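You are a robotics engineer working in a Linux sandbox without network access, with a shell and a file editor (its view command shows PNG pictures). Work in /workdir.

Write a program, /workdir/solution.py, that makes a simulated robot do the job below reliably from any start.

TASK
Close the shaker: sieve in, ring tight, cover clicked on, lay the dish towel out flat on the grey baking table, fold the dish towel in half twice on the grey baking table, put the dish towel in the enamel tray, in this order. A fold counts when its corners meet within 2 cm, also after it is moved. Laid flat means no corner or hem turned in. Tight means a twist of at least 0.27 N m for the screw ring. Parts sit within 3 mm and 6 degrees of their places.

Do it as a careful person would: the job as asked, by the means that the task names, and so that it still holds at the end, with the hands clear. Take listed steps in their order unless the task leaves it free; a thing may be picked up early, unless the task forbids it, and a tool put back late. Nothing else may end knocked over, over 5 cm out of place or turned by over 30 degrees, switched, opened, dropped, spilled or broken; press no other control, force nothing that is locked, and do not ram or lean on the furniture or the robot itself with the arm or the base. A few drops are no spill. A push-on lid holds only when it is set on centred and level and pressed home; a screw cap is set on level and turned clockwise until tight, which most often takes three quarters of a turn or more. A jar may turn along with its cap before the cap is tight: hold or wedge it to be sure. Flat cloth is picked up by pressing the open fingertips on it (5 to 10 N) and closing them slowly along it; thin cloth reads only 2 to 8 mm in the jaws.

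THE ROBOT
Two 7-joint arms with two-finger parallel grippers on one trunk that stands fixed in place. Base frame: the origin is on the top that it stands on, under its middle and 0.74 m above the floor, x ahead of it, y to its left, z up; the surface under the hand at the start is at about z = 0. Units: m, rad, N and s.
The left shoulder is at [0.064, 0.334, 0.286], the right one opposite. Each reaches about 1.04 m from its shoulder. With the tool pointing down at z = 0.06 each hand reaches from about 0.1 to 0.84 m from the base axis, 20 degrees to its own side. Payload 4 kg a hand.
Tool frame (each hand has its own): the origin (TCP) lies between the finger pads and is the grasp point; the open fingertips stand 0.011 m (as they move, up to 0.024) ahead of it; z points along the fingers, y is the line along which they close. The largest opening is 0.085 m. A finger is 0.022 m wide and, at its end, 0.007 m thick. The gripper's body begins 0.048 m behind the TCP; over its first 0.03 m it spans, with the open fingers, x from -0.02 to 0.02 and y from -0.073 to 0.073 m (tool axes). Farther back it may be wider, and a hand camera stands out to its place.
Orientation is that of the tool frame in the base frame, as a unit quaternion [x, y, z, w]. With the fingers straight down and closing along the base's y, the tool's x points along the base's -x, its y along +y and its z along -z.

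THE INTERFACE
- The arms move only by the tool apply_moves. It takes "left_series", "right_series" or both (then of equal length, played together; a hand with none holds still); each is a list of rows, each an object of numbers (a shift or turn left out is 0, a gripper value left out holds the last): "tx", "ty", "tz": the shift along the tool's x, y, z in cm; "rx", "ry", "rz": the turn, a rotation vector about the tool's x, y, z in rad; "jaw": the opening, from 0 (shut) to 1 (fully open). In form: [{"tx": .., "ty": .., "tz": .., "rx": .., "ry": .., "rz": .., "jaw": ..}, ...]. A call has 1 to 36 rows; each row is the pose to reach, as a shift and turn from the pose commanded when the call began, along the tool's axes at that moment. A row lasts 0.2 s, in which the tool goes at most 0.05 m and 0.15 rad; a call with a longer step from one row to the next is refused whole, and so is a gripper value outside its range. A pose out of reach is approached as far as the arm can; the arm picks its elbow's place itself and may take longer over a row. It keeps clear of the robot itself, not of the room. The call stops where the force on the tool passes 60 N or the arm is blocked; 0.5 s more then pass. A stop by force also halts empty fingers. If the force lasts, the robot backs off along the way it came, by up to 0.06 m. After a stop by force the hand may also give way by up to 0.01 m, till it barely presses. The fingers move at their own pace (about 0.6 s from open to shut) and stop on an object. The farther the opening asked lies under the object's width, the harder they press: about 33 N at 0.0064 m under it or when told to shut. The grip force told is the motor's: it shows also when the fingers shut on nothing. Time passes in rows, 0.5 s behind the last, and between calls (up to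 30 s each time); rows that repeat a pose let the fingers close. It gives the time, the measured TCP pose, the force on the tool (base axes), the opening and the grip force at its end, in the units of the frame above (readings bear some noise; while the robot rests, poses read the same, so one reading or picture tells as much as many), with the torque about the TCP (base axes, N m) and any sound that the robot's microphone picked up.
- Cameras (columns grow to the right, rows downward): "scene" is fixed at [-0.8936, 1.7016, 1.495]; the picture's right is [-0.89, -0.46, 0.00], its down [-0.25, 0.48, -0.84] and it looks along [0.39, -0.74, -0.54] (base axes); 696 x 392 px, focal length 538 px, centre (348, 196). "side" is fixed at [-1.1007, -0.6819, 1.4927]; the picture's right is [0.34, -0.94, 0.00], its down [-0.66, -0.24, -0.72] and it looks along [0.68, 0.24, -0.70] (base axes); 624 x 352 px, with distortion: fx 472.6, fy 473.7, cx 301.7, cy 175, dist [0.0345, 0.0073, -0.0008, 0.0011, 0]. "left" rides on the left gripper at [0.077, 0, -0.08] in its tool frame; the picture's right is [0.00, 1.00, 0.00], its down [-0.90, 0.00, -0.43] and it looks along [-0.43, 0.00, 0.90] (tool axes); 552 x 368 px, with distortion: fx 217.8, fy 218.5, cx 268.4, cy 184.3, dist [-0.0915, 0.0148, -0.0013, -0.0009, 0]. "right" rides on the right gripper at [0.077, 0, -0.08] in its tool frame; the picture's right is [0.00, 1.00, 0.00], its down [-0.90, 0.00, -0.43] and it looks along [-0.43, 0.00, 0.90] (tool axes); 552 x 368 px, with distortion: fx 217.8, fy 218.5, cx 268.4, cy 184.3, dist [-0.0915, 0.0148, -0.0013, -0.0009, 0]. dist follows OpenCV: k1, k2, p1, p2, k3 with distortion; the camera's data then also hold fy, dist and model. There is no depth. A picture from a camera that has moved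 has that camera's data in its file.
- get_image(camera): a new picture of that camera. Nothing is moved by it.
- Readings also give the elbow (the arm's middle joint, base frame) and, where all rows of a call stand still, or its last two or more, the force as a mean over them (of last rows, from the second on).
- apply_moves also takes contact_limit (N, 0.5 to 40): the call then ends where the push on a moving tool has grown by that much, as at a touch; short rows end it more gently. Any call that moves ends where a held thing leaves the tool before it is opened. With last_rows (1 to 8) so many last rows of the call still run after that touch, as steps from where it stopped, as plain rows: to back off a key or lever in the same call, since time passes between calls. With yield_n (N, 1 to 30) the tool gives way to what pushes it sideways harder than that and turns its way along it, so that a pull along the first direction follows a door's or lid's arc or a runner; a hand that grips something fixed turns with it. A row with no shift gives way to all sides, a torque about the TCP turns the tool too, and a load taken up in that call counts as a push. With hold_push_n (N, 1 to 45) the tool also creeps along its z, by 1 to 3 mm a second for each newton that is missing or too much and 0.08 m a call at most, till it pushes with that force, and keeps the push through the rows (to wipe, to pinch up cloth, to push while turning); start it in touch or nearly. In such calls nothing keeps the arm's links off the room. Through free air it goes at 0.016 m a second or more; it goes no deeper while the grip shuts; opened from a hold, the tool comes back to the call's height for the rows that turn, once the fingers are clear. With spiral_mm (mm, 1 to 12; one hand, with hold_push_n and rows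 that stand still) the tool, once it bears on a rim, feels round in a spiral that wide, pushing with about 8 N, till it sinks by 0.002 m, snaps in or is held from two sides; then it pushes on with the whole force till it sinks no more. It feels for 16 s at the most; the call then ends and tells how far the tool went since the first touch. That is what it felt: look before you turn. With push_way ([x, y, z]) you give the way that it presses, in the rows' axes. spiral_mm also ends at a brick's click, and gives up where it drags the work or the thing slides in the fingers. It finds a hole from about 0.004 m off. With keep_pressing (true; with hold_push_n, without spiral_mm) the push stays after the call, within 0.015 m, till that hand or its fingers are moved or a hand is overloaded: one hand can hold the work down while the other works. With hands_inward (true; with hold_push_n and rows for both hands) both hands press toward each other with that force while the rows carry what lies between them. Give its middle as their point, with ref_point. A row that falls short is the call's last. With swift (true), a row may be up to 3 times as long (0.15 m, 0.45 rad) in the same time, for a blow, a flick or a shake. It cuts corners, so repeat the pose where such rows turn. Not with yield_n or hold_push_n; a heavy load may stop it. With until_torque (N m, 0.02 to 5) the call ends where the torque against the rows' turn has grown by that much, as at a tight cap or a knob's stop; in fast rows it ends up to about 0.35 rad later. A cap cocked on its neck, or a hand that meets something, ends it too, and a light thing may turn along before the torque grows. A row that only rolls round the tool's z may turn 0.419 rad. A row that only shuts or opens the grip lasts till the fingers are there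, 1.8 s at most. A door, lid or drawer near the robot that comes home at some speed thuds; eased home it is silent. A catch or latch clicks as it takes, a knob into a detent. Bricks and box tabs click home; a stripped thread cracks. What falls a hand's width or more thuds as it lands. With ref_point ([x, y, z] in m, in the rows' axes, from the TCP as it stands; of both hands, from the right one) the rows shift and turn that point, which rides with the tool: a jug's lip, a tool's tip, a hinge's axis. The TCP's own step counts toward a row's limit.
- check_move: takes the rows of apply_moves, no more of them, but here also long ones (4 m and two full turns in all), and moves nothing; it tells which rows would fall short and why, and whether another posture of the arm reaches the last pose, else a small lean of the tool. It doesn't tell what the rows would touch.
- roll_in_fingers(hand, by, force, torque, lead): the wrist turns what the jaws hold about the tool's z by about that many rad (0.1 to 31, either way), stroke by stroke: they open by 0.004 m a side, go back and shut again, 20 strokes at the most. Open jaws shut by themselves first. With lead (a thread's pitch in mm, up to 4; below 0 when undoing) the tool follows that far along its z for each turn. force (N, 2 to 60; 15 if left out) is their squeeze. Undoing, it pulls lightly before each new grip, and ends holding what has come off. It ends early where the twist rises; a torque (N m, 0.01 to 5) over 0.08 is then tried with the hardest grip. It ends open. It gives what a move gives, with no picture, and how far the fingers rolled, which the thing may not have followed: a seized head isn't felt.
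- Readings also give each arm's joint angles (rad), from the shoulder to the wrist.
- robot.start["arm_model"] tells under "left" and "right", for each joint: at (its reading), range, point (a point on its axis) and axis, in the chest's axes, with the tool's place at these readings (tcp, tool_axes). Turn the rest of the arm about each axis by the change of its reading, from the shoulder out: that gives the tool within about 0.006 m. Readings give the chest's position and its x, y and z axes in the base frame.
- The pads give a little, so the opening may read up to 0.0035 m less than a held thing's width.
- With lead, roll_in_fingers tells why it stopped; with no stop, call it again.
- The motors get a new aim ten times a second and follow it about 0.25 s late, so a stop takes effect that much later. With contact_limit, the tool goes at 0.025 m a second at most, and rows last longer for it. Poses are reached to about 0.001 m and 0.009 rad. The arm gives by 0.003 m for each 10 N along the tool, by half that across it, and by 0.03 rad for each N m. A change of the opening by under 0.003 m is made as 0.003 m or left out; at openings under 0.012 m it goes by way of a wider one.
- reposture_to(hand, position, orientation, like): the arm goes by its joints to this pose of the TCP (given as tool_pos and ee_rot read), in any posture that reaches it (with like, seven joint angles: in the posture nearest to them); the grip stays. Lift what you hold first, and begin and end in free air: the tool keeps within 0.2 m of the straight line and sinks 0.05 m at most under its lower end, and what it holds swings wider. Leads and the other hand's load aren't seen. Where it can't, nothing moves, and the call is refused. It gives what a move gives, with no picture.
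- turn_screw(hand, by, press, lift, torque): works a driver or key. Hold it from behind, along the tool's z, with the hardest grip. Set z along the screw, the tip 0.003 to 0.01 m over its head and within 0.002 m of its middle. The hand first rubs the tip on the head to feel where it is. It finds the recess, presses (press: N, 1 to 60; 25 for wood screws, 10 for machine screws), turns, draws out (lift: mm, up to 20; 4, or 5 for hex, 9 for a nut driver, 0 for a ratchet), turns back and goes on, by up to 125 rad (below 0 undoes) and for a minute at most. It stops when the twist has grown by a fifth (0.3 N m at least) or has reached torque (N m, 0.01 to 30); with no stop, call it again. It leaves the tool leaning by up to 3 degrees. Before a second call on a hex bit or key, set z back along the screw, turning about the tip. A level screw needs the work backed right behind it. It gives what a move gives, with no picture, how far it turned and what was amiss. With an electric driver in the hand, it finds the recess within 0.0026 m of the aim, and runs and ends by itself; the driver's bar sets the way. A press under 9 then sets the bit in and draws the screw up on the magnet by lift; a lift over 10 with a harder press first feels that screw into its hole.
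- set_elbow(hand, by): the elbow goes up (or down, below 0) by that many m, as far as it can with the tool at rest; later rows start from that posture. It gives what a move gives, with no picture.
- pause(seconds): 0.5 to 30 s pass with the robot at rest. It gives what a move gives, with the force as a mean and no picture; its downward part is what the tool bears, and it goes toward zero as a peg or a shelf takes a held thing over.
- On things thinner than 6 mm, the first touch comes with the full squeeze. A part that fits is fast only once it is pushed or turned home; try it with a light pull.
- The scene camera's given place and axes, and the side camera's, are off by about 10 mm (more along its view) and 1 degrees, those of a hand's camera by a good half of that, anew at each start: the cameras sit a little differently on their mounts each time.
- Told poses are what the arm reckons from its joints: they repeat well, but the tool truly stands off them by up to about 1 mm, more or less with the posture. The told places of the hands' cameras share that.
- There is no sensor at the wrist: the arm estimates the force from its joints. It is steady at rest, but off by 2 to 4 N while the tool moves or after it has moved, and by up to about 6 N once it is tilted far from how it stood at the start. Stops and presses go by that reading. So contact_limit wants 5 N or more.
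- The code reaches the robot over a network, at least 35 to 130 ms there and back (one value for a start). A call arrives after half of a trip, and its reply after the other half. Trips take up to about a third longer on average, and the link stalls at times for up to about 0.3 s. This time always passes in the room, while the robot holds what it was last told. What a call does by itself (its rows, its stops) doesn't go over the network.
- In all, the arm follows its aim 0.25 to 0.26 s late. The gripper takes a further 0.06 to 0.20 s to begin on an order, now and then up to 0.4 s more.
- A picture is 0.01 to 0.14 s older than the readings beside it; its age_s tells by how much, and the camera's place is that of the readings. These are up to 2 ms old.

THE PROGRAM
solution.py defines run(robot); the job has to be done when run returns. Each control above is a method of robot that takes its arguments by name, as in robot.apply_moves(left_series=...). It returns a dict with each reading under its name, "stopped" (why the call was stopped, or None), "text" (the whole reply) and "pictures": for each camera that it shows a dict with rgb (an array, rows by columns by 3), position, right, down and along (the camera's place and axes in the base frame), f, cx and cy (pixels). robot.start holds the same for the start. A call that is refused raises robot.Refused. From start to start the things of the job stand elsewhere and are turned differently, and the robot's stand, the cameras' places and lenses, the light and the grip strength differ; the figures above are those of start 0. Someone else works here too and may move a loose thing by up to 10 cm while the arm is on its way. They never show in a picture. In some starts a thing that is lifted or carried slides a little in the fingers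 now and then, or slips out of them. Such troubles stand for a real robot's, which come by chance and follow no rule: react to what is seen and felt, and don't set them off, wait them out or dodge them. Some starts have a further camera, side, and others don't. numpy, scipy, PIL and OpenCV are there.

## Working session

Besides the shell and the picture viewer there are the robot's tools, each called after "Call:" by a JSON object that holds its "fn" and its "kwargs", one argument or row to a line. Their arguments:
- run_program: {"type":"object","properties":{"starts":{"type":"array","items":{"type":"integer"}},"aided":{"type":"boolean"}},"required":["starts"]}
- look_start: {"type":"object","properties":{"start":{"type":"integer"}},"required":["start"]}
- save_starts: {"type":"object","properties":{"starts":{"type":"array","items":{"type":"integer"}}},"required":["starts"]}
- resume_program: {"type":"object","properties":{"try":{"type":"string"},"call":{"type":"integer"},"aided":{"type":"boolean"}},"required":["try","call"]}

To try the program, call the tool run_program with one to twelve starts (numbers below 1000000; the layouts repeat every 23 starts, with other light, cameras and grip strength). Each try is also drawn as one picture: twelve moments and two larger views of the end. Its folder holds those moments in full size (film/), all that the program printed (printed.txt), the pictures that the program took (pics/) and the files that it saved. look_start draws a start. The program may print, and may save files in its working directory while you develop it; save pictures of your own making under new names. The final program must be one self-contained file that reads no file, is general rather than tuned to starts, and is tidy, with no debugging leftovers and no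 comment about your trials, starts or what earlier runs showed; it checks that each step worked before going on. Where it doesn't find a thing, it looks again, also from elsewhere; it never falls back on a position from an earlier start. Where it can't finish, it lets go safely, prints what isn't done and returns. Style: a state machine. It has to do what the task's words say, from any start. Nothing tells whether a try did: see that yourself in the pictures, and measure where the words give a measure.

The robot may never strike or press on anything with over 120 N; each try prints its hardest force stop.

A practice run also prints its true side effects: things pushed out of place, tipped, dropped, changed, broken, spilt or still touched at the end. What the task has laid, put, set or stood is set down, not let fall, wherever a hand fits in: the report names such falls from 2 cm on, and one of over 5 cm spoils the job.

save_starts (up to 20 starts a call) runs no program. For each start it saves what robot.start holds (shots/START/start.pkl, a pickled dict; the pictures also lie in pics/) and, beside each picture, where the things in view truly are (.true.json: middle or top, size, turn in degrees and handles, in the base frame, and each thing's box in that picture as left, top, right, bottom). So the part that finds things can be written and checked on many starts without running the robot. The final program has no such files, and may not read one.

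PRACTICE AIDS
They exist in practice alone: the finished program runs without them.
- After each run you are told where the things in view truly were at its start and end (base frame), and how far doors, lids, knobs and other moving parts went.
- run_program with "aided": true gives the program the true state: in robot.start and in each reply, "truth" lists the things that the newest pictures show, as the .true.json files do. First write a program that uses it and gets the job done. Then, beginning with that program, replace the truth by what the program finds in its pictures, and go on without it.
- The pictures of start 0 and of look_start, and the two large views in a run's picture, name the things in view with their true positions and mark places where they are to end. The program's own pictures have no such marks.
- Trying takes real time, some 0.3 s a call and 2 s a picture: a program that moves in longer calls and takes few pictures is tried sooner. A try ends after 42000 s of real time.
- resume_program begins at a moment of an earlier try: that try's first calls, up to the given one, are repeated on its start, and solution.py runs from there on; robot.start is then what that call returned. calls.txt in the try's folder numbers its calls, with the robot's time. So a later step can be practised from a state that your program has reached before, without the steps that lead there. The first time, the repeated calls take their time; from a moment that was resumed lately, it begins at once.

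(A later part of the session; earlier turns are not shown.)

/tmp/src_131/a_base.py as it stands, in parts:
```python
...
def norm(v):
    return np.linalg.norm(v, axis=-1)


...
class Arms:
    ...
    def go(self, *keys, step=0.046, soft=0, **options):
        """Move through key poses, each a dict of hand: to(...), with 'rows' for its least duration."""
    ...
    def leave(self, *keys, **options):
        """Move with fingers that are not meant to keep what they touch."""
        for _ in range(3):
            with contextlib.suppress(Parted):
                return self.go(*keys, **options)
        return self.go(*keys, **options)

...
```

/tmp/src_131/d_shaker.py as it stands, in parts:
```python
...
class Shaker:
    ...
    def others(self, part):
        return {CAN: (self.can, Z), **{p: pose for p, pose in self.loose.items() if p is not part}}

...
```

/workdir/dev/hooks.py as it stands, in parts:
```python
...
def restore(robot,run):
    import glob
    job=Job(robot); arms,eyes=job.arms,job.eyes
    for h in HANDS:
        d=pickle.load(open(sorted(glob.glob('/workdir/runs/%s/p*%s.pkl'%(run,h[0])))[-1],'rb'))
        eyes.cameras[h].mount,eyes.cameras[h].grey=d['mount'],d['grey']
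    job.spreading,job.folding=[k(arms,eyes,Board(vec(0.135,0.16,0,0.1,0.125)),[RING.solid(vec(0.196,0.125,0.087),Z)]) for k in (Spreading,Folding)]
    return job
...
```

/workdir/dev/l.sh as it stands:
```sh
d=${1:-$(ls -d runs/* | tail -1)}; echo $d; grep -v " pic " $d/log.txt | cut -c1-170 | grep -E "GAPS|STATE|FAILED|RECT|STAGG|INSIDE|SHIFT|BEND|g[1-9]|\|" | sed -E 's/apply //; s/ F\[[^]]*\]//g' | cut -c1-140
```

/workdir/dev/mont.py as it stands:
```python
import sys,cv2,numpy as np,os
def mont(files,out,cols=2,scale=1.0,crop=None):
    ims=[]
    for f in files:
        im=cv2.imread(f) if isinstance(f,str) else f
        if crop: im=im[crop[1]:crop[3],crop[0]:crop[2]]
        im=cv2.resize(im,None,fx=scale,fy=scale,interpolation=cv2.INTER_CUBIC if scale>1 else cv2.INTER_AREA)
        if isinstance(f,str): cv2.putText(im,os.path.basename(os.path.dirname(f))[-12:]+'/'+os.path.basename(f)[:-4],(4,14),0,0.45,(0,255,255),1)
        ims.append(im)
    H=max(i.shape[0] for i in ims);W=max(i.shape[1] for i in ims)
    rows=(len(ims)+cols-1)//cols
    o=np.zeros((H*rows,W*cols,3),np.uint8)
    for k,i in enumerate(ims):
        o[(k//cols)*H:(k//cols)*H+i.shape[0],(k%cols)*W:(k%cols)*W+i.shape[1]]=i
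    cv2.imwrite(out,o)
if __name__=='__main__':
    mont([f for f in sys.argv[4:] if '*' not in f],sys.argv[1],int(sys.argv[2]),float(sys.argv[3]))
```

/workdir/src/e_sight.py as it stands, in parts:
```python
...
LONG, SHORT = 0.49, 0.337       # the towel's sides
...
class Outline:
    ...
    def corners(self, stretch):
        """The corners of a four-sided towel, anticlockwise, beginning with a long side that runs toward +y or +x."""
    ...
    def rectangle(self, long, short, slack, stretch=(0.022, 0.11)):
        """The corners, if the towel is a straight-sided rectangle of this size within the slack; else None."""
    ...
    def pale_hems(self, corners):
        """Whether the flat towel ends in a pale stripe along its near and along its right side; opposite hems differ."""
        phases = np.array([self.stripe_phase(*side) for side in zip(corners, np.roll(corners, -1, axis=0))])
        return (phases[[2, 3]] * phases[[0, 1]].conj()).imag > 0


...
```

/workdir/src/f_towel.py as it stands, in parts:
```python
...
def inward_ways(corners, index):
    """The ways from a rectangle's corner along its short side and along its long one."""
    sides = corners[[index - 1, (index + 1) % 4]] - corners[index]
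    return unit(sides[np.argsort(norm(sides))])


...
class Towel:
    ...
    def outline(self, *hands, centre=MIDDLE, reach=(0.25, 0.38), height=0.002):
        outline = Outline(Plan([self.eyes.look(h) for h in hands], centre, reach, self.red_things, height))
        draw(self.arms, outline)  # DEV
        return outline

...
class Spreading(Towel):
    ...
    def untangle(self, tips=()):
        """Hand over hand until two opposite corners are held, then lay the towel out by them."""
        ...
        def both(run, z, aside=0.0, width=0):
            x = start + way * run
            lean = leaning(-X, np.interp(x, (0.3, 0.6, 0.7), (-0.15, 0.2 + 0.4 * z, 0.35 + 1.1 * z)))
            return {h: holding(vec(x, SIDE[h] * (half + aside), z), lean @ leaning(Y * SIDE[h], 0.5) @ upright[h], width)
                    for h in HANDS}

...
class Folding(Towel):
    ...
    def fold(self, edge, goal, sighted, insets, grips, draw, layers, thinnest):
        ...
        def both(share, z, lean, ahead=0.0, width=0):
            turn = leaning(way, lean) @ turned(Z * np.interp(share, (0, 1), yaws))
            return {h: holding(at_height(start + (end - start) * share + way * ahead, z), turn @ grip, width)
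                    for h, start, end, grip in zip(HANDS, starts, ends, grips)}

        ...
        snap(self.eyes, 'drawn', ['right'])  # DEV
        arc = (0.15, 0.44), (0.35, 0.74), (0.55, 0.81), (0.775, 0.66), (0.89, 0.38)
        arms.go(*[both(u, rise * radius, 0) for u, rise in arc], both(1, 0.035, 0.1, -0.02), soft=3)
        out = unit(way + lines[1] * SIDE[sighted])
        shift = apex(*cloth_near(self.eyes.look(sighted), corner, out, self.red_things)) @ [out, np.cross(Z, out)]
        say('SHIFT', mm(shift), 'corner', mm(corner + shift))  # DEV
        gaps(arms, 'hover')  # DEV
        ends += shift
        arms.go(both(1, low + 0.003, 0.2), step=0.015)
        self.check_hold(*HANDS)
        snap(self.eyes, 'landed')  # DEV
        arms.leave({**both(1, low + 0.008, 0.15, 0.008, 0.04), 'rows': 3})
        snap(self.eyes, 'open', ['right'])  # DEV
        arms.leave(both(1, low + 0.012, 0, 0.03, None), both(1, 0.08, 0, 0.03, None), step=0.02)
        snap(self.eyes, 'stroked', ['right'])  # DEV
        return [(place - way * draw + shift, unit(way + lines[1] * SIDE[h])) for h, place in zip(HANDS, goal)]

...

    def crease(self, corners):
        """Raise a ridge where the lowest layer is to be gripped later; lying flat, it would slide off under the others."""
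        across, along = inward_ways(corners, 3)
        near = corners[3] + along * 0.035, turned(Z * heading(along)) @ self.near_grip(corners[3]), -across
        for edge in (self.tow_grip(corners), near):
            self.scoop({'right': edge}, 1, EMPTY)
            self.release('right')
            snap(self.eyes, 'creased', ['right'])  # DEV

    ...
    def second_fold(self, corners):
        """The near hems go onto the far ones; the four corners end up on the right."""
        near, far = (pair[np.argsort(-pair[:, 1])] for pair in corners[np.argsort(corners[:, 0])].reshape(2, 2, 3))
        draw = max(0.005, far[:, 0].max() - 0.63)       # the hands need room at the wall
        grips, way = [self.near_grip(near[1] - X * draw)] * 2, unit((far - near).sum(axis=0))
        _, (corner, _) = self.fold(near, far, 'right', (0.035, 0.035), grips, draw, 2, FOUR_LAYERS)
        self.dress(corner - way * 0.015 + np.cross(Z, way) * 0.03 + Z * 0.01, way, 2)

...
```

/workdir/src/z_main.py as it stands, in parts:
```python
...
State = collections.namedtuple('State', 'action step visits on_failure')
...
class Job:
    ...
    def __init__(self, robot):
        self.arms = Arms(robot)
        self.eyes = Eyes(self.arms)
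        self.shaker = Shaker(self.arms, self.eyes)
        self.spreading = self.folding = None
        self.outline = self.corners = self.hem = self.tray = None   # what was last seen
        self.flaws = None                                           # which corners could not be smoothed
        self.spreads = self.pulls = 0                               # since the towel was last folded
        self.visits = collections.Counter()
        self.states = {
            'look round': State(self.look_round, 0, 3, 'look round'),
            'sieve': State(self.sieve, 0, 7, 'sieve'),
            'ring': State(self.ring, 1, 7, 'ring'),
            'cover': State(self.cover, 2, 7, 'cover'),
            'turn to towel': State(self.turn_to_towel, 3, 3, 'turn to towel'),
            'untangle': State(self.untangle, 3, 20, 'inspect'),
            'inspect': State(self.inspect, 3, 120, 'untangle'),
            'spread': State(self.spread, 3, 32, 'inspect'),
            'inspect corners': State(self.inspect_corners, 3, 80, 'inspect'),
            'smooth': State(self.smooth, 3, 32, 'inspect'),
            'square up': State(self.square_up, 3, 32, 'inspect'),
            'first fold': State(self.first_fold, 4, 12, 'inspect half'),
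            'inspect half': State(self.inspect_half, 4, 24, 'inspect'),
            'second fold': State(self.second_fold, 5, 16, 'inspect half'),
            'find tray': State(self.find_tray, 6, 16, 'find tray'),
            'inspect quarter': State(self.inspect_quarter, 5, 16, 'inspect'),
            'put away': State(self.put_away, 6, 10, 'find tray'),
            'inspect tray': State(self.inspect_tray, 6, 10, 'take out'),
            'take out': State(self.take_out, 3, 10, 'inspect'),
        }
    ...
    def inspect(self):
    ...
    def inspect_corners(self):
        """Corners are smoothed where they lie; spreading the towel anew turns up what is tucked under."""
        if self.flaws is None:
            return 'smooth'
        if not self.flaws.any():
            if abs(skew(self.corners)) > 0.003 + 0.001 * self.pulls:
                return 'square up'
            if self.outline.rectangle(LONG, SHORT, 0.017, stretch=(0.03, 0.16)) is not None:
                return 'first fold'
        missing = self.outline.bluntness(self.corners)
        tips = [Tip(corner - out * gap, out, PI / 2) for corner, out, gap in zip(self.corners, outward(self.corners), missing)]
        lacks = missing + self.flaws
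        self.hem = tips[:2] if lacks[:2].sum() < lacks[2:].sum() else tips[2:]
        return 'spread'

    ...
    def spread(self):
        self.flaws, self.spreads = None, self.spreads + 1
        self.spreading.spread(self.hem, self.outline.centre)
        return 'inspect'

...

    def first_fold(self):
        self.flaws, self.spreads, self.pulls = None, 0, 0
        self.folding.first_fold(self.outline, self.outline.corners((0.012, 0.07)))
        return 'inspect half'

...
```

```bash
cd /workdir; grep -v " pic " runs/136_start211/log.txt | sed -n 1,60p | cut -c1-200; python3 dev/mont.py /tmp/m1.png 4 0.7 runs/137_start211/p008rshut.png runs/137_start211/p010rlifted.png runs/137_start211/p013rcreased.png runs/137_start211/p018rshut.png runs/137_start211/p020rlifted.png runs/137_start211/p023rcreased.png runs/137_start211/p028lshut.png runs/137_start211/p029rshut.png runs/137_start211/p036l.png runs/137_start211/p038llanded.png runs/137_start211/p068rshut.png runs/137_start211/p071rlifted.png
```

```text
1 apply t=180.2(0) l [0.49, 0.1795, 0.2803] F[0.4, -0.3, 1.2] w0.0853 g0 r [0.4896, -0.1794, 0.2801] F[-0.4, 0.7, -1.4] w0.0853 g0
GAPS survey (334 -257 3) (324 230 1) (663 245 1) (678 -247 4) 01:487 32:492 03:344 12:339 02:600 13:594 1.0
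RECT [[677, -252], [666, 242], [324, 231], [343, -259]] sides [493, 343, 490, 334] bulge 5 skew 2 blunt [5, 2, 6, 2]
STATE first fold call 3 t 180.2
4 apply t=184.7(3) l [0.5998, 0.2332, 0.0867] F[0.5, 0.3, 2.6] w0.0484 g0 r [0.3561, 0.2213, 0.0835] F[-1.3, -1.1, -1.0] w0.0484 g0
5 apply t=185.5(0) l [0.6247, 0.2321, 0.0878] F[0.3, -0.2, 2.9] w0.0484 g0 r [0.3576, 0.221, 0.0833] F[-0.7, -0.4, -1.4] w0.0484 g0
6 apply t=186.5(1) l [0.6241, 0.2318, 0.0264] F[0.2, 2.3, 1.8] w0.0484 g0 r [0.3576, 0.2227, 0.025] F[-0.3, 0.0, -0.8] w0.0484 g0
7 apply t=189.3(8) l [0.6285, 0.2107, 0.0267] F[-0.1, 3.7, 10.3] w0.0029 g7 r [0.3588, 0.2015, 0.0256] F[-1.5, 2.9, 9.4] w0.0029 g15
GAPS shut (335 -251 4) (328 205 2) (663 223 3) (679 -239 4) 01:456 32:462 03:344 12:335 02:576 13:565 0.95
10 apply t=190.4(3) l [0.6275, 0.2051, 0.0346] F[-0.2, -0.7, 2.2] w0.0023 g7 r [0.3577, 0.1942, 0.0334] F[-0.1, 0.3, -1.6] w0.0023 g15
GAPS lifted (335 -251 4) (327 197 10) (663 216 10) (679 -239 4) 01:448 32:455 03:344 12:336 02:570 13:560 0.94
13 apply t=192.9(10) l [0.625, 0.2637, 0.0392] F[0.7, 0.0, 1.9] w0.0023 g7 r [0.3559, 0.254, 0.0395] F[-0.2, -0.4, -1.7] w0.0023 g15
GAPS drawn (334 -205 4) (325 257 16) (661 274 15) (678 -192 4) 01:462 32:466 03:344 12:336 02:580 13:571 0.96
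15 apply t=197.5(19) l [0.6372, -0.139, 0.0546] F[-0.1, 2.5, 1.8] w0.0023 g7 r [0.3681, -0.148, 0.0598] F[-0.9, 0.9, -1.4] w0.0023 g16
SHIFT [2, -5, 0] corner [679, -195, 0]
GAPS hover (334 -204 4) (337 -142 37) (673 -126 32) (678 -192 4) 01:70 32:71 03:344 12:336 02:348 13:346 0.51
17 apply t=199.3(8) l [0.6376, -0.165, 0.0308] F[0.0, 0.9, 2.8] w0.0023 g7 r [0.3666, -0.1736, 0.0332] F[-0.8, 0.9, -1.0] w0.0023 g15
GAPS landed (334 -205 4) (336 -165 11) (674 -152 8) (678 -192 4) 01:40 32:40 03:344 12:338 02:344 13:343 0.5
20 apply t=201.3(7) l [0.638, -0.1718, 0.0356] F[0.5, 1.3, 0.6] w0.0403 g0 r [0.3683, -0.1808, 0.0368] F[-0.7, 1.7, -2.7] w0.0403 g0
GAPS open (333 -205 2) (339 -179 20) (673 -190 19) (677 -201 2) 01:32 32:20 03:344 12:334 02:340 13:339 0.5
22 apply t=203.5(3) l [0.6389, -0.1908, 0.103] F[1.5, 1.9, 2.9] w0.0403 g0 r [0.3683, -0.2, 0.1048] F[-0.5, -0.1, -2.3] w0.0403 g0
GAPS stroked (333 -205 2) (339 -179 20) (673 -199 11) (677 -201 1) 01:32 32:10 03:344 12:334 02:340 13:339 0.5
STATE dress half call 23 t 203.5
24 apply t=204.6(0) l [0.5991, -0.191, 0.1027] F[-1.3, 0.4, 1.7] w0.0403 g0
25 apply t=208.1(2) l [0.4903, 0.1795, 0.2804] F[-0.5, 0.0, 0.5] w0.0853 g0 r [0.6005, -0.1882, 0.0832] F[-0.7, 0.7, -1.2] w0.0603 g0
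26 apply t=209.2(0) l [0.4904, 0.1796, 0.2805] F[-0.5, 0.1, 0.7] w0.0853 g0 r [0.666, -0.1878, 0.0815] F[-0.4, -0.3, -1.0] w0.0603 g0
27 apply t=210.2(0) r [0.6661, -0.1883, 0.0367] F[1.1, 0.1, -0.5] w0.0603 g0
28 apply t=212.2(4) r [0.6648, -0.1876, 0.0347] F[0.4, -0.4, -1.1] w0.0000 g25
BEND {'right': 0.0}
29 apply t=213.6(2) r [0.6649, -0.1876, 0.0347] F[0.4, -0.6, -1.2] w0.0348 g0
30 apply t=214.7(1) r [0.6645, -0.1883, 0.0955] F[-0.2, -0.6, -1.3] w0.0348 g0
GAPS dressed (333 -205 2) (339 -179 20) (673 -199 11) (677 -201 1) 01:32 32:10 03:344 12:334 02:340 13:339 0.5
32 apply t=215.8(0) r [0.6004, -0.1885, 0.0954] F[0.4, -0.1, -1.0] w0.0348 g0
33 apply t=219.6(2) l [0.49, 0.1803, 0.2791] F[-0.7, 0.6, 2.1] w0.0853 g0 r [0.3461, -0.1955, 0.0809] F[-1.1, -0.2, -0.9] w0.0600 g0
34 apply t=220.7(0) r [0.3458, -0.1951, 0.0326] F[-0.1, 0.4, -1.2] w0.0600 g0
35 apply t=222.9(6) r [0.347, -0.194, 0.0335] F[-1.0, -0.7, -1.4] w0.0017 g35
BEND {'right': 0.0017}
36 apply t=226.7(18) r [0.3485, -0.1925, 0.0444] F[-0.1, 0.1, -0.9] w0.0017 g35
37 apply t=228.2(5) r [0.3485, -0.1923, 0.0443] F[0.4, -0.4, -0.8] w0.0348 g0
38 apply t=229.2(0) r [0.3486, -0.1924, 0.1041] F[-0.8, -0.3, -2.2] w0.0348 g0
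GAPS dressed (330 -209 1) (331 -206 13) (670 -202 12) (675 -202 1) 01:12 32:12 03:345 12:339 02:340 13:344 0.51
40 apply t=230.4(0) r [0.3457, -0.195, 0.033] F[-1.2, -1.0, 0.0] w0.0597 g0
41 apply t=232.4(6) r [0.346, -0.1947, 0.033] F[-0.9, -0.3, -0.8] w0.0000 g28
BEND {'right': 0.0}
42 apply t=233.8(5) r [0.3461, -0.1947, 0.0329] F[-1.1, -0.1, -0.8] w0.0348 g0
43 apply t=234.8(1) r [0.3466, -0.1956, 0.0926] F[0.3, 0.0, -1.6] w0.0348 g0
GAPS dressed (330 -209 1) (338 -198 17) (670 -202 12) (675 -202 1) 01:20 32:12 03:345 12:332 02:340 13:337 0.51
STATE inspect half call 44 t 234.8
45 apply t=237.4(1) l [0.4902, 0.18, 0.2803] F[0.3, 0.7, 1.4] w0.0853 g0 r [0.4897, -0.1808, 0.2798] F[-1.2, 0.7, -1.0] w0.0853 g0
GAPS survey (330 -209 1) (338 -198 17) (670 -202 12) (675 -202 1) 01:20 32:12 03:345 12:332 02:340 13:337 0.51
RECT [[333, -209], [675, -207], [671, 37], [325, 32]] sides [342, 244, 346, 241] bulge 6 skew -5 blunt [8, 7, 0, 7]
STATE second fold call 47 t 237.4
48 apply t=241.2(3) l [0.4114, 0.0879, 0.2806] F[1.2, 0.4, 1.5] w0.0484 g0
49 apply t=244.6(2) l [0.3315, -0.0048, 0.0863] F[-1.1, 1.3, 1.5] w0.0484 g0 r [0.3412, -0.175, 0.0857] F[-1.0, -0.9, -1.4] w0.0484 g0
50 apply t=245.8(2) l [0.3332, -0.0031, 0.0249] F[0.4, 0.8, 1.9] w0.0484 g0 r [0.3403, -0.1748, 0.025] F[-0.4, -0.2, -1.1] w0.0484 g0
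51 apply t=248.3(15) l [0.3574, -0.0075, 0.0258] F[-0.6, -0.7, 11.3] w0.0029 g13 r [0.3641, -0.1735, 0.0261] F[-3.4, 1.3, 9.6] w0.0029 g7
GAPS shut (354 -197 1) (351 -190 12) (666 -201 12) (671 -201 1) 01:13 32:12 03:317 12:315 02:312 13:320 0.47
54 apply t=249.4(6) l [0.3604, -0.0047, 0.0377] F[0.7, 1.7, 0.8] w0.0029 g13 r [0.3686, -0.1738, 0.0378] F[-1.7, 0.1, -0.9] w0.0029 g7
GAPS lifted (333 -206 3) (355 -191 24) (666 -201 12) (671 -201 1) 01:33 32:12 03:338 12:311 02:333 13:316 0.49
57 apply t=251.7(11) l [0.3103, -0.0061, 0.0393] F[0.0, 0.8, 1.9] w0.0029 g12 r [0.3173, -0.1756, 0.0393] F[0.9, 0.7, -0.9] w0.0029 g7
```

View /tmp/m1.png

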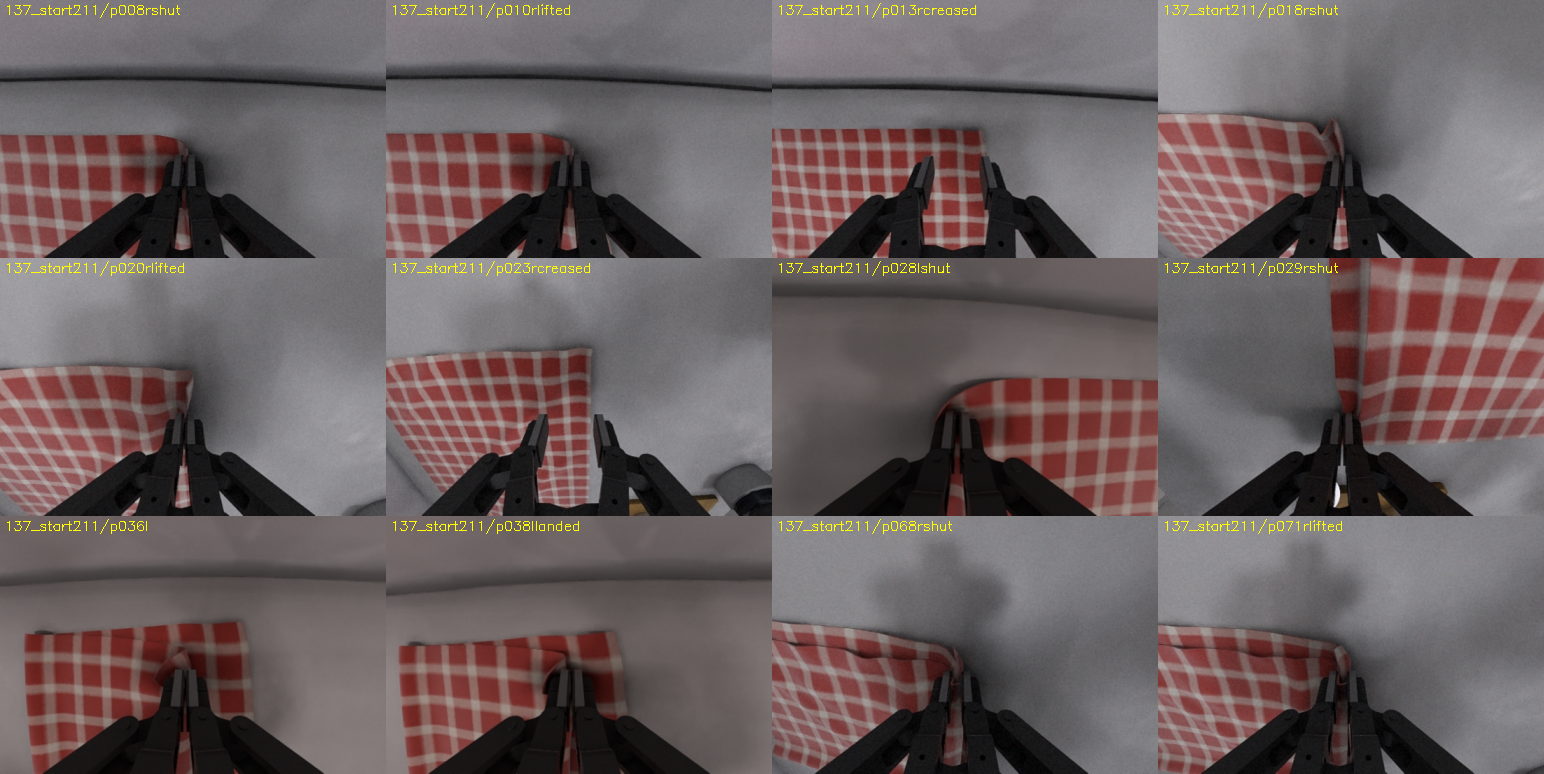

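```bash
cd /workdir; for r in 131 133 134 135; do echo == $r; sed -n '/    def fold(/,/def [a-z_]*(self, [a-z]/p' runs/${r}_start211/solution.py | sed -n '6,32p' | grep -v "# DEV"; done
```

```text
== 131
        """
        arms, lines = self.arms, [unit(left - right) for left, right in (edge, goal)]
        way, yaws, lean = unit((goal - edge).sum(axis=0)), [heading(line) for line in lines], 0.15
        self.scoop({h: (corner - lines[0] * SIDE[h] * inset, turned(Z * yaws[0]) @ grip, -way)
                    for h, corner, inset, grip in zip(HANDS, edge, insets, grips)}, layers, thinnest)
        spans = vec(*[(self.tip(h) - edge[1]) @ lines[0] for h in HANDS])[:, None]
        starts, ends = edge[1] + spans * lines[0] + way * (self.DEPTH - draw), goal[1] + spans * lines[1] - way * (self.DEPTH + draw)
        radius = norm(ends - starts).mean() / 2

        def both(share, z, lean, ahead=0.0, width=0):
            turn = leaning(way, lean) @ turned(Z * np.interp(share, (0, 1), yaws))
            return {h: holding(at_height(start + (end - start) * share + way * ahead, z), turn @ grip, width)
                    for h, start, end, grip in zip(HANDS, starts, ends, grips)}

        arms.go(both(0, 0.016, 0), step=0.012)
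        arc = (0.15, 0.44), (0.35, 0.74), (0.55, 0.81), (0.775, 0.66), (0.9, 0.37), (0.97, 0.16)
        arms.go(*[both(u, rise * radius, lean * max(0, 2 * u - 1)) for u, rise in arc], both(1, 0.01 + 0.001 * layers, lean), soft=3)
        self.check_hold(*HANDS)
        arms.leave({**both(1, 0.02, lean, 0.008, 0.04), 'rows': 3})
        arms.leave(both(1, 0.07, 0, 0.028, None))

    def first_fold(self, outline, corners):
== 133
        """
        arms, lines = self.arms, [unit(left - right) for left, right in (edge, goal)]
        way, yaws, lean = unit((goal - edge).sum(axis=0)), [heading(line) for line in lines], 0.15
        self.scoop({h: (corner - lines[0] * SIDE[h] * inset, turned(Z * yaws[0]) @ grip, -way)
                    for h, corner, inset, grip in zip(HANDS, edge, insets, grips)}, layers, thinnest)
        spans = vec(*[(self.tip(h) - mark @ edge) @ lines[0] for h in HANDS])[:, None]
        starts, ends = (mark @ pair + spans * line + way * (side * self.DEPTH - draw) for pair, line, side in zip((edge, goal), lines, (1, -1)))
        radius = norm(ends - starts).mean() / 2

        def both(share, z, lean, ahead=0.0, width=0):
            turn = leaning(way, lean) @ turned(Z * np.interp(share, (0, 1), yaws))
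            return {h: holding(at_height(start + (end - start) * share + way * ahead, z), turn @ grip, width)
                    for h, start, end, grip in zip(HANDS, starts, ends, grips)}

        arms.go(both(0, 0.016, 0), step=0.012)
        arc = (0.15, 0.44), (0.35, 0.74), (0.55, 0.81), (0.775, 0.66), (0.9, 0.37), (0.97, 0.16)
        arms.go(*[both(u, rise * radius, lean * max(0, 2 * u - 1)) for u, rise in arc], both(1, 0.01 + 0.001 * layers, lean), soft=3)
        self.check_hold(*HANDS)
        arms.leave({**both(1, 0.02, lean, 0.008, 0.04), 'rows': 3})
        arms.leave(both(1, 0.07, 0, 0.028, None))

    def first_fold(self, outline, corners):
== 134
        """
        arms, lines = self.arms, [unit(left - right) for left, right in (edge, goal)]
        way, yaws = unit((goal - edge).sum(axis=0)), [heading(line) for line in lines]
        lean = np.interp((goal[:, 0].max() - draw) * way[0], (0.635, 0.68), (0.15, -0.03))
        self.scoop({h: (corner - lines[0] * SIDE[h] * inset, turned(Z * yaws[0]) @ grip, -way)
                    for h, corner, inset, grip in zip(HANDS, edge, insets, grips)}, layers, thinnest)
        spans = vec(*[(self.tip(h) - mark @ edge) @ lines[0] for h in HANDS])[:, None]
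        starts, ends = (mark @ pair + spans * line + way * (side * self.DEPTH - draw) for pair, line, side in zip((edge, goal), lines, (1, -1)))
        radius = norm(ends - starts).mean() / 2

        def both(share, z, lean, ahead=0.0, width=0):
            turn = leaning(way, lean) @ turned(Z * np.interp(share, (0, 1), yaws))
            return {h: holding(at_height(start + (end - start) * share + way * ahead, z), turn @ grip, width)
                    for h, start, end, grip in zip(HANDS, starts, ends, grips)}

        if draw > 0:
            arms.go(both(0, 0.016, 0), step=0.012)
        arc = (0.15, 0.44), (0.35, 0.74), (0.55, 0.81), (0.775, 0.66), (0.9, 0.37), (0.97, 0.16)
        arms.go(*[both(u, rise * radius, lean * max(0, 2 * u - 1)) for u, rise in arc], both(1, 0.01 + 0.001 * layers, lean), soft=3)
        self.check_hold(*HANDS)
        arms.leave({**both(1, 0.02, lean - 0.03, 0.008, 0.044), 'rows': 3})
        arms.leave(both(1, 0.07, lean - 0.2, 0.022, None))

    def first_fold(self, outline, corners):
== 135
        """
        arms, lines, index = self.arms, [unit(left - right) for left, right in (edge, goal)], HANDS.index(sighted)
        way, yaws = unit((goal - edge).sum(axis=0)), [heading(line) for line in lines]
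        self.scoop({h: (corner - lines[0] * SIDE[h] * inset, turned(Z * yaws[0]) @ grip, -way)
                    for h, corner, inset, grip in zip(HANDS, edge, insets, grips)}, layers, thinnest)
        spans, corner = vec(*[(self.tip(h) - edge[index]) @ lines[0] for h in HANDS])[:, None], goal[index] - way * draw
        starts, ends = edge[index] + spans * lines[0] + way * (self.DEPTH - draw), corner + spans * lines[1] - way * self.DEPTH
        radius, low = norm(ends - starts).mean() / 2, 0.002 + 0.004 * layers

        def both(share, z, lean, ahead=0.0, width=0):
            turn = leaning(way, lean) @ turned(Z * np.interp(share, (0, 1), yaws))
            return {h: holding(at_height(start + (end - start) * share + way * ahead, z), turn @ grip, width)
                    for h, start, end, grip in zip(HANDS, starts, ends, grips)}

        arms.go(both(0, 0.016, 0), step=0.012)
        arc = (0.15, 0.44), (0.35, 0.74), (0.55, 0.81), (0.775, 0.66), (0.89, 0.38)
        arms.go(*[both(u, rise * radius, 0) for u, rise in arc], both(1, 0.035, 0.1, -0.02), soft=3)
        out = unit(way + lines[1] * SIDE[sighted])
        shift = apex(*cloth_near(self.eyes.look(sighted), corner, out, self.red_things)) @ [out, np.cross(Z, out)]
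        ends += shift
        arms.go(both(1, low + 0.003, 0.15), step=0.015)
        self.check_hold(*HANDS)
        arms.leave({**both(1, low + 0.004, 0, 0.003, 0.04), 'rows': 3})
```

```bash
cd /workdir; cp -r src /tmp/src_137; python3 - <<'E'
import re
p='src/f_towel.py'; s=open(p).read()
s=s.replace("""        radius, low = norm(ends - starts).mean() / 2, 0.002 + 0.004 * layers
""","""        radius = norm(ends - starts).mean() / 2
""")
s=s.replace("""        arms.go(both(1, low + 0.003, 0.2), step=0.015)
""","""        arms.go(both(1, 0.01 + 0.002 * layers, 0.15), step=0.015)
""")
s=s.replace("""        arms.leave({**both(1, low + 0.008, 0.15, 0.008, 0.04), 'rows': 3})
""","""        arms.leave({**both(1, 0.02, 0.15, 0.008, 0.04), 'rows': 3})
""")
s=s.replace("""        arms.leave(both(1, low + 0.012, 0, 0.03, None), both(1, 0.08, 0, 0.03, None), step=0.02)
""","""        arms.leave(both(1, 0.022, 0, 0.03, None), both(1, 0.08, 0, 0.03, None), step=0.02)
""")
s=s.replace('''    def crease(self, corners):
        """Raise a ridge where the lowest layer is to be gripped later; lying flat, it would slide off under the others."""
        across, along = inward_ways(corners, 3)
''','''    def crease(self, outline, corners):
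        """Raise a ridge where the lowest layer is to be gripped later; lying flat, it would slide off under the others."""
        self.pale = outline.pale_hems(corners)
        across, along = inward_ways(corners, 3)
''')
s=s.replace('''    def first_fold(self, outline, corners):
        """The left hem goes onto the right one."""
        self.pale = outline.pale_hems(corners)
        self.crease(corners)
''','''    def first_fold(self, corners):
        """The left hem goes onto the right one."""
''')
s=s.replace("far[:, 0].max() - 0.63) ","far[:, 0].max() - 0.62) ")
open(p,'w').write(s)
p='src/z_main.py'; s=open(p).read()
s=s.replace("""        self.spreads = self.pulls = 0  ""","""        self.creased = False                                        # whether the flat towel is ready to be folded
        self.spreads = self.pulls = 0  """)
s=s.replace("""            'first fold': State(""","""            'crease': State(self.crease, 4, 16, 'inspect'),
            'first fold': State(""")
s=s.replace("""        self.flaws = None
        self.spreading.untangle(""","""        self.flaws, self.creased = None, False
        self.spreading.untangle(""")
s=s.replace("""            if self.outline.rectangle(LONG, SHORT, 0.017, stretch=(0.03, 0.16)) is not None:
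                return 'first fold'
""","""            if self.creased:
                return 'first fold'
            if self.outline.rectangle(LONG, SHORT, 0.017, stretch=(0.03, 0.16)) is not None:
                return 'crease'
""")
s=s.replace("self.flaws, self.spreads = None, self.spreads + 1","self.flaws, self.creased, self.spreads = None, False, self.spreads + 1")
s=s.replace("""    def first_fold(self):
        self.flaws, self.spreads, self.pulls = None, 0, 0
        self.folding.first_fold(self.outline, self.outline.corners((0.012, 0.07)))
""","""    def crease(self):
        self.creased, self.pulls = True, 2
        self.folding.crease(self.outline, self.outline.corners((0.012, 0.07)))
        return 'inspect'

    def first_fold(self):
        self.flaws, self.creased, self.spreads, self.pulls = None, False, 0, 0
        self.folding.first_fold(self.outline.corners((0.012, 0.07)))
""")
open(p,'w').write(s)
E
cat > dev/t.py <<'E'
def run(robot):
    job=restore(robot,'119_start211')
    job.stop=('take out','spread','untangle','smooth')
    job.until=360
    gap=job.folding.corner_gap
    job.folding.corner_gap=lambda *a: min(gap(*a),0.01)
    job.flaws=np.zeros(4,bool)
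    job.inspect()
    job.run('crease')
E
python3 dev/build.py dev/t.py
```

```text
(no output)
```

Call:
{"fn": "resume_program", "kwargs": {
  "try": "119_start211",
  "call": 106,
  "aided": true
}}

```text
start 211: the program ran to its end; ended at 333 s after 113 calls; force stops 0; side effects: none; picture: runs/138_start211/film.png
truly, at the start (base frame, m): sieve top middle [0.263, 0.229, 0.018], turned -85.0 degrees; screw ring middle [0.047, 0.229, 0.02], turned -90.0 degrees; dust cover middle [0.08, 0.115, 0.019], turned -90.0 degrees; dish towel middle [0.193, -0.237, 0.025], its own corners [[0.267, -0.345, 0.001], [0.157, -0.23, 0.001], [0.082, -0.209, 0.013], [0.257, -0.311, 0.041]], 16% lying open; grey baking table top [0.33, -0.23, 0.0], turned 90.0 degrees; towel tray top [0.133, -0.55, 0.004], turned -100.0 degrees; shaker can middle [0.195, 0.125, 0.055], turned -90.0 degrees
truly, at the end (base frame, m): sieve top middle [0.263, 0.229, 0.018], turned -85.0 degrees; screw ring middle [0.047, 0.229, 0.02], turned -90.0 degrees; dust cover middle [0.08, 0.115, 0.019], turned -90.0 degrees; dish towel middle [0.139, -0.53, 0.011], its own corners [[0.034, -0.631, 0.027], [0.049, -0.645, 0.005], [0.062, -0.621, 0.007], [0.059, -0.636, 0.009]], 27% lying open; grey baking table top [0.33, -0.23, 0.0], turned 90.0 degrees; towel tray top [0.133, -0.55, 0.004], turned -100.0 degrees; enamel tray middle [0.133, -0.55, 0.014], turned -100.0 degrees; shaker can middle [0.195, 0.125, 0.055], turned -90.0 degrees; small drying board middle [0.135, 0.16, 0.006], turned -90.0 degrees
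truly, parts that move: pink mailer front wall turns from 90 (shut) to 0 (open) degrees: 0 at the start, 0 to 0 on the way, 0 at the end; pink mailer right outer wall turns from 90 (shut) to 0 (open) degrees: -0 at the start, -0 to -0 on the way, -0 at the end; pink mailer left outer wall turns from 90 (shut) to 0 (open) degrees: 0 at the start, 0 to 0 on the way, 0 at the end; pink mailer right front ear turns from 90 (shut) to 0 (open) degrees: -0 at the start, -0 to -0 on the way, -0 at the end; pink mailer left front ear turns from 90 (shut) to 0 (open) degrees: -0 at the start, -0 to -0 on the way, -0 at the end; pink mailer right inner wall turns from 90 (shut) to 0 (open) degrees: 0 at the start, 0 to 0 on the way, 0 at the end; pink mailer left inner wall turns from 90 (shut) to 0 (open) degrees: 0 at the start, 0 to 0 on the way, 0 at the end
crease, at 204 s: the right fingers did not get the right layers (0.0 mm)
first fold, at 250 s: a pose was out of reach
inspect tray, at 331 s: the towel does not lie folded inside the tray
```

```bash
cd /workdir; sh dev/l.sh
```

```text
runs/138_start211
GAPS survey (334 -257 3) (324 230 1) (663 245 1) (678 -247 4) 01:487 32:492 03:344 12:339 02:600 13:594 1.0
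RECT [[677, -251], [666, 242], [324, 231], [342, -259]] sides [493, 343, 490, 335] bulge 5 skew 2 blunt [5, 2, 6, 2]
STATE crease call 3 t 180.2
7 t=188.9(11) r [0.654, -0.2137, 0.0281] w0.0035 g10
GAPS shut (343 -264 4) (325 227 1) (663 244 1) (679 -220 6) 01:491 32:464 03:338 12:338 02:600 13:570 0.98
9 t=189.9(4) r [0.6505, -0.2091, 0.032] w0.0029 g7
GAPS lifted (343 -264 4) (325 227 1) (663 244 1) (675 -216 10) 01:491 32:460 03:335 12:338 02:600 13:564 0.98
GAPS creased (343 -263 4) (325 227 1) (663 244 1) (684 -238 4) 01:490 32:482 03:341 12:338 02:599 13:587 1.0
17 t=200.2(10) r [0.3692, -0.2205, 0.0255] w0.0000 g3
GAPS shut (354 -241 8) (320 212 1) (659 244 1) (683 -240 4) 01:454 32:484 03:329 12:340 02:572 13:579 0.96
GAPS lifted (350 -267 1) (320 211 1) (659 244 1) (683 -240 4) 01:478 32:484 03:334 12:340 02:597 13:578 0.97
FAILED crease the right fingers did not get the right layers (0.0 mm)
STATE inspect call 23 t 205.2
GAPS survey (350 -267 1) (320 211 1) (659 244 1) (683 -240 4) 01:478 32:484 03:334 12:340 02:597 13:578 0.97
RECT [[683, -247], [664, 243], [320, 212], [356, -267]] sides [490, 345, 480, 328] bulge 6 skew -9 blunt [6, 5, 6, 3]
STATE inspect corners call 26 t 207.2
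STATE square up call 26 t 207.2
27 t=212.2(5) l [0.3514, 0.1734, 0.0737] w0.0000 g25 r [0.5999, -0.2141, 0.0757] w0.0000 g28
28 t=213.0(1) l [0.3513, 0.172, 0.0744] w0.0000 g25 r [0.6463, -0.2134, 0.0754] w0.0000 g28
29 t=214.1(1) l [0.3512, 0.1741, 0.0264] w0.0000 g25 r [0.6457, -0.2136, 0.0286] w0.0000 g28
30 t=216.9(16) l [0.3499, 0.1758, 0.0252] w0.0000 g25 r [0.6579, -0.2103, 0.0274] w0.0000 g29
31 t=217.9(4) l [0.347, 0.177, 0.0701] w0.0000 g25 r [0.6562, -0.2121, 0.0665] w0.0000 g29
STATE inspect call 31 t 217.9
32 t=218.9(1) r [0.6001, -0.213, 0.0663] w0.0000 g28
GAPS survey (351 -270 1) (318 214 1) (657 245 1) (693 -239 2) 01:485 32:485 03:343 12:340 02:599 13:588 0.99
RECT [[692, -245], [661, 242], [317, 216], [360, -271]] sides [488, 346, 489, 333] bulge 6 skew 0 blunt [5, 3, 8, 3]
STATE inspect corners call 35 t 223.6
STATE first fold call 35 t 223.6
39 t=233.1(13) l [0.6223, 0.2068, 0.0269] w0.0023 g15 r [0.3546, 0.1879, 0.0255] w0.0023 g35
GAPS shut (352 -268 1) (324 191 3) (655 221 2) (694 -239 2) 01:459 32:461 03:343 12:332 02:575 13:567 0.95
42 t=234.2(5) l [0.622, 0.2024, 0.0365] w0.0023 g15 r [0.3538, 0.1801, 0.0352] w0.0023 g35
GAPS lifted (352 -268 1) (323 184 12) (656 214 12) (694 -239 2) 01:453 32:454 03:343 12:334 02:569 13:562 0.94
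45 t=236.6(13) l [0.6179, 0.2496, 0.037] w0.0023 g15 r [0.3497, 0.2299, 0.04] w0.0023 g36
GAPS drawn (343 -230 1) (319 233 17) (652 262 12) (686 -204 1) 01:463 32:467 03:343 12:334 02:581 13:570 0.96
47 t=240.7(25) l [0.6458, -0.1413, 0.0563] w0.0023 g15 r [0.3787, -0.1691, 0.0577] w0.0023 g35
SHIFT [-5, -16, 0] corner [689, -206, 0]
GAPS hover (345 -237 1) (348 -164 36) (680 -126 33) (686 -204 2) 01:81 32:84 03:342 12:334 02:354 13:342 0.53
49 t=242.7(12) l [0.6444, -0.178, 0.0337] w0.0023 g15 r [0.3765, -0.2055, 0.0356] w0.0023 g36
GAPS landed (347 -249 1) (345 -199 14) (679 -163 10) (687 -205 3) 01:51 32:43 03:342 12:335 02:343 13:342 0.51
GAPS open (344 -248 2) (348 -217 18) (681 -202 22) (686 -219 1) 01:35 32:27 03:343 12:333 02:340 13:338 0.51
GAPS stroked (344 -248 2) (348 -219 19) (683 -213 13) (686 -219 1) 01:33 32:13 03:343 12:335 02:340 13:338 0.51
    | left hand out of reach, approached as far as the arm can: row 2 (row 2: the arm would meet the other arm; short by 0.02 m and 0.07 rad
FAILED first fold a pose was out of reach
STATE inspect half call 58 t 251.4
GAPS survey (344 -248 2) (348 -219 19) (683 -213 13) (686 -219 1) 01:33 32:13 03:343 12:335 02:340 13:338 0.51
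RECT [[350, -245], [686, -221], [670, 21], [328, -10]] sides [337, 243, 343, 236] bulge 5 skew 1 blunt [3, 4, 0, 3]
STATE second fold call 61 t 255.4
65 t=266.4(23) l [0.3621, -0.0466, 0.026] w0.0035 g36 r [0.3785, -0.2117, 0.0265] w0.0041 g35
GAPS shut (369 -239 1) (378 -219 23) (679 -210 12) (683 -217 1) 01:31 32:13 03:314 12:301 02:311 13:305 0.46
68 t=267.6(7) l [0.3667, -0.0459, 0.0402] w0.0035 g35 r [0.3841, -0.2118, 0.0385] w0.0041 g35
GAPS lifted (373 -240 13) (384 -219 35) (679 -210 12) (683 -217 1) 01:32 32:13 03:311 12:296 02:307 13:300 0.45
71 t=270.1(19) l [0.2977, -0.0523, 0.0397] w0.0035 g35 r [0.3155, -0.2188, 0.0405] w0.0041 g35
GAPS drawn (304 -247 15) (315 -226 37) (623 -209 12) (627 -215 1) 01:32 32:13 03:324 12:309 02:321 13:314 0.46
73 t=273.4(31) l [0.561, -0.0336, 0.0569] w0.0035 g36 r [0.5667, -0.2019, 0.0571] w0.0041 g35
SHIFT [7, 7, 0] corner [627, -220, 0]
GAPS hover (551 -229 33) (566 -209 54) (623 -210 11) (627 -215 1) 01:32 32:11 03:83 12:71 02:77 13:81 0.25
75 t=275.2(15) l [0.5868, -0.0256, 0.0385] w0.0035 g35 r [0.5943, -0.193, 0.038] w0.0041 g34
GAPS landed (578 -221 15) (593 -200 35) (624 -208 9) (629 -213 1) 01:32 32:10 03:53 12:41 02:48 13:51 0.24
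GAPS open (619 -215 26) (626 -209 27) (624 -209 7) (628 -214 1) 01:9 32:8 03:26 12:20 02:20 13:26 0.25
GAPS stroked (627 -217 9) (635 -209 1) (625 -210 3) (628 -214 1) 01:13 32:5 03:8 12:10 02:9 13:8 0.26
87 t=290.9(13) r [0.6094, -0.1914, 0.0393] w0.0020 g35
BEND {'right': 0.002}
88 t=294.6(24) r [0.604, -0.1929, 0.0451] w0.0017 g36
GAPS dressed (614 -221 22) (626 -214 1) (618 -215 3) (621 -219 1) 01:25 32:5 03:22 12:8 02:20 13:7 0.26
STATE find tray call 91 t 297.0
STATE inspect quarter call 94 t 301.8
GAPS survey (614 -221 22) (626 -214 1) (618 -215 3) (621 -219 1) 01:25 32:5 03:22 12:8 02:20 13:7 0.26
RECT [[621, -224], [626, 26], [453, 16], [453, -234]] sides [251, 173, 251, 168] bulge 4 skew -17 blunt [7, 22, 0, 2]
STAGGER right 21 [[621, -229], [606, -226], [624, -216]] [621, -224, 0] [[-0.998, -0.06, 0.0], [0.021, 1.0, 0.0]]
STATE put away call 100 t 311.5
103 t=318.4(16) r [0.5959, -0.1962, 0.0281] w0.0049 g19
GAPS shut (609 -199 39) (625 -190 12) (609 -190 3) (613 -190 12) 01:32 32:9 03:28 12:18 02:37 13:12 0.26
105 t=319.5(9) r [0.5939, -0.1875, 0.0352] w0.0032 g35
GAPS lifted (608 -187 46) (621 -192 18) (607 -184 8) (611 -186 19) 01:31 32:11 03:27 12:18 02:38 13:11 0.26
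107 t=326.1(46) r [0.0639, -0.6017, 0.0434] w0.0032 g35
GAPS towed (68 -619 53) (66 -628 26) (70 -613 16) (69 -618 26) 01:28 32:11 03:27 12:18 02:37 13:10 0.26
STATE inspect tray call 110 t 328.7
GAPS survey (34 -631 27) (49 -645 5) (62 -621 7) (59 -636 9) 01:30 32:15 03:31 12:27 02:35 13:14 0.27
INSIDE 0.0294
RECT [[32, -642], [287, -586], [234, -401], [1, -474]] sides [261, 192, 244, 171] bulge 10 skew 7 blunt [19, 29, 0, 1]
FAILED inspect tray the towel does not lie folded inside the tray
STATE take out call 113 t 333.0
```

```bash
cd /workdir; d=runs/138_start211; ls $d/*.png | tr '\n' ' '; python3 dev/mont.py /tmp/m1.png 4 0.7 $d/p07[5-9]r*.png $d/p08*r*.png $d/p09*r*.png $d/p1*r*.png
```

```text
runs/138_start211/film.png runs/138_start211/p002l.png runs/138_start211/p003map.png runs/138_start211/p003r.png runs/138_start211/p008rshut.png runs/138_start211/p010rlifted.png runs/138_start211/p013rcreased.png runs/138_start211/p018rshut.png runs/138_start211/p020rlifted.png runs/138_start211/p025l.png runs/138_start211/p026map.png runs/138_start211/p026r.png runs/138_start211/p034l.png runs/138_start211/p035map.png runs/138_start211/p035r.png runs/138_start211/p040lshut.png runs/138_start211/p041rshut.png runs/138_start211/p043llifted.png runs/138_start211/p044rlifted.png runs/138_start211/p046rdrawn.png runs/138_start211/p048l.png runs/138_start211/p050llanded.png runs/138_start211/p051rlanded.png runs/138_start211/p053ropen.png runs/138_start211/p055rstroked.png runs/138_start211/p060l.png runs/138_start211/p061map.png runs/138_start211/p061r.png runs/138_start211/p066lshut.png runs/138_start211/p067rshut.png runs/138_start211/p069llifted.png runs/138_start211/p070rlifted.png runs/138_start211/p072rdrawn.png runs/138_start211/p074r.png runs/138_start211/p076llanded.png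 runs/138_start211/p077rlanded.png runs/138_start211/p079ropen.png runs/138_start211/p081rstroked.png runs/138_start211/p091rdressed.png runs/138_start211/p094r.png runs/138_start211/p096l.png runs/138_start211/p097map.png runs/138_start211/p097r.png runs/138_start211/p099r.png runs/138_start211/p104rshut.png runs/138_start211/p106rlifted.png runs/138_start211/p108rtowed.png runs/138_start211/p112map.png runs/138_start211/p112r.png 
```

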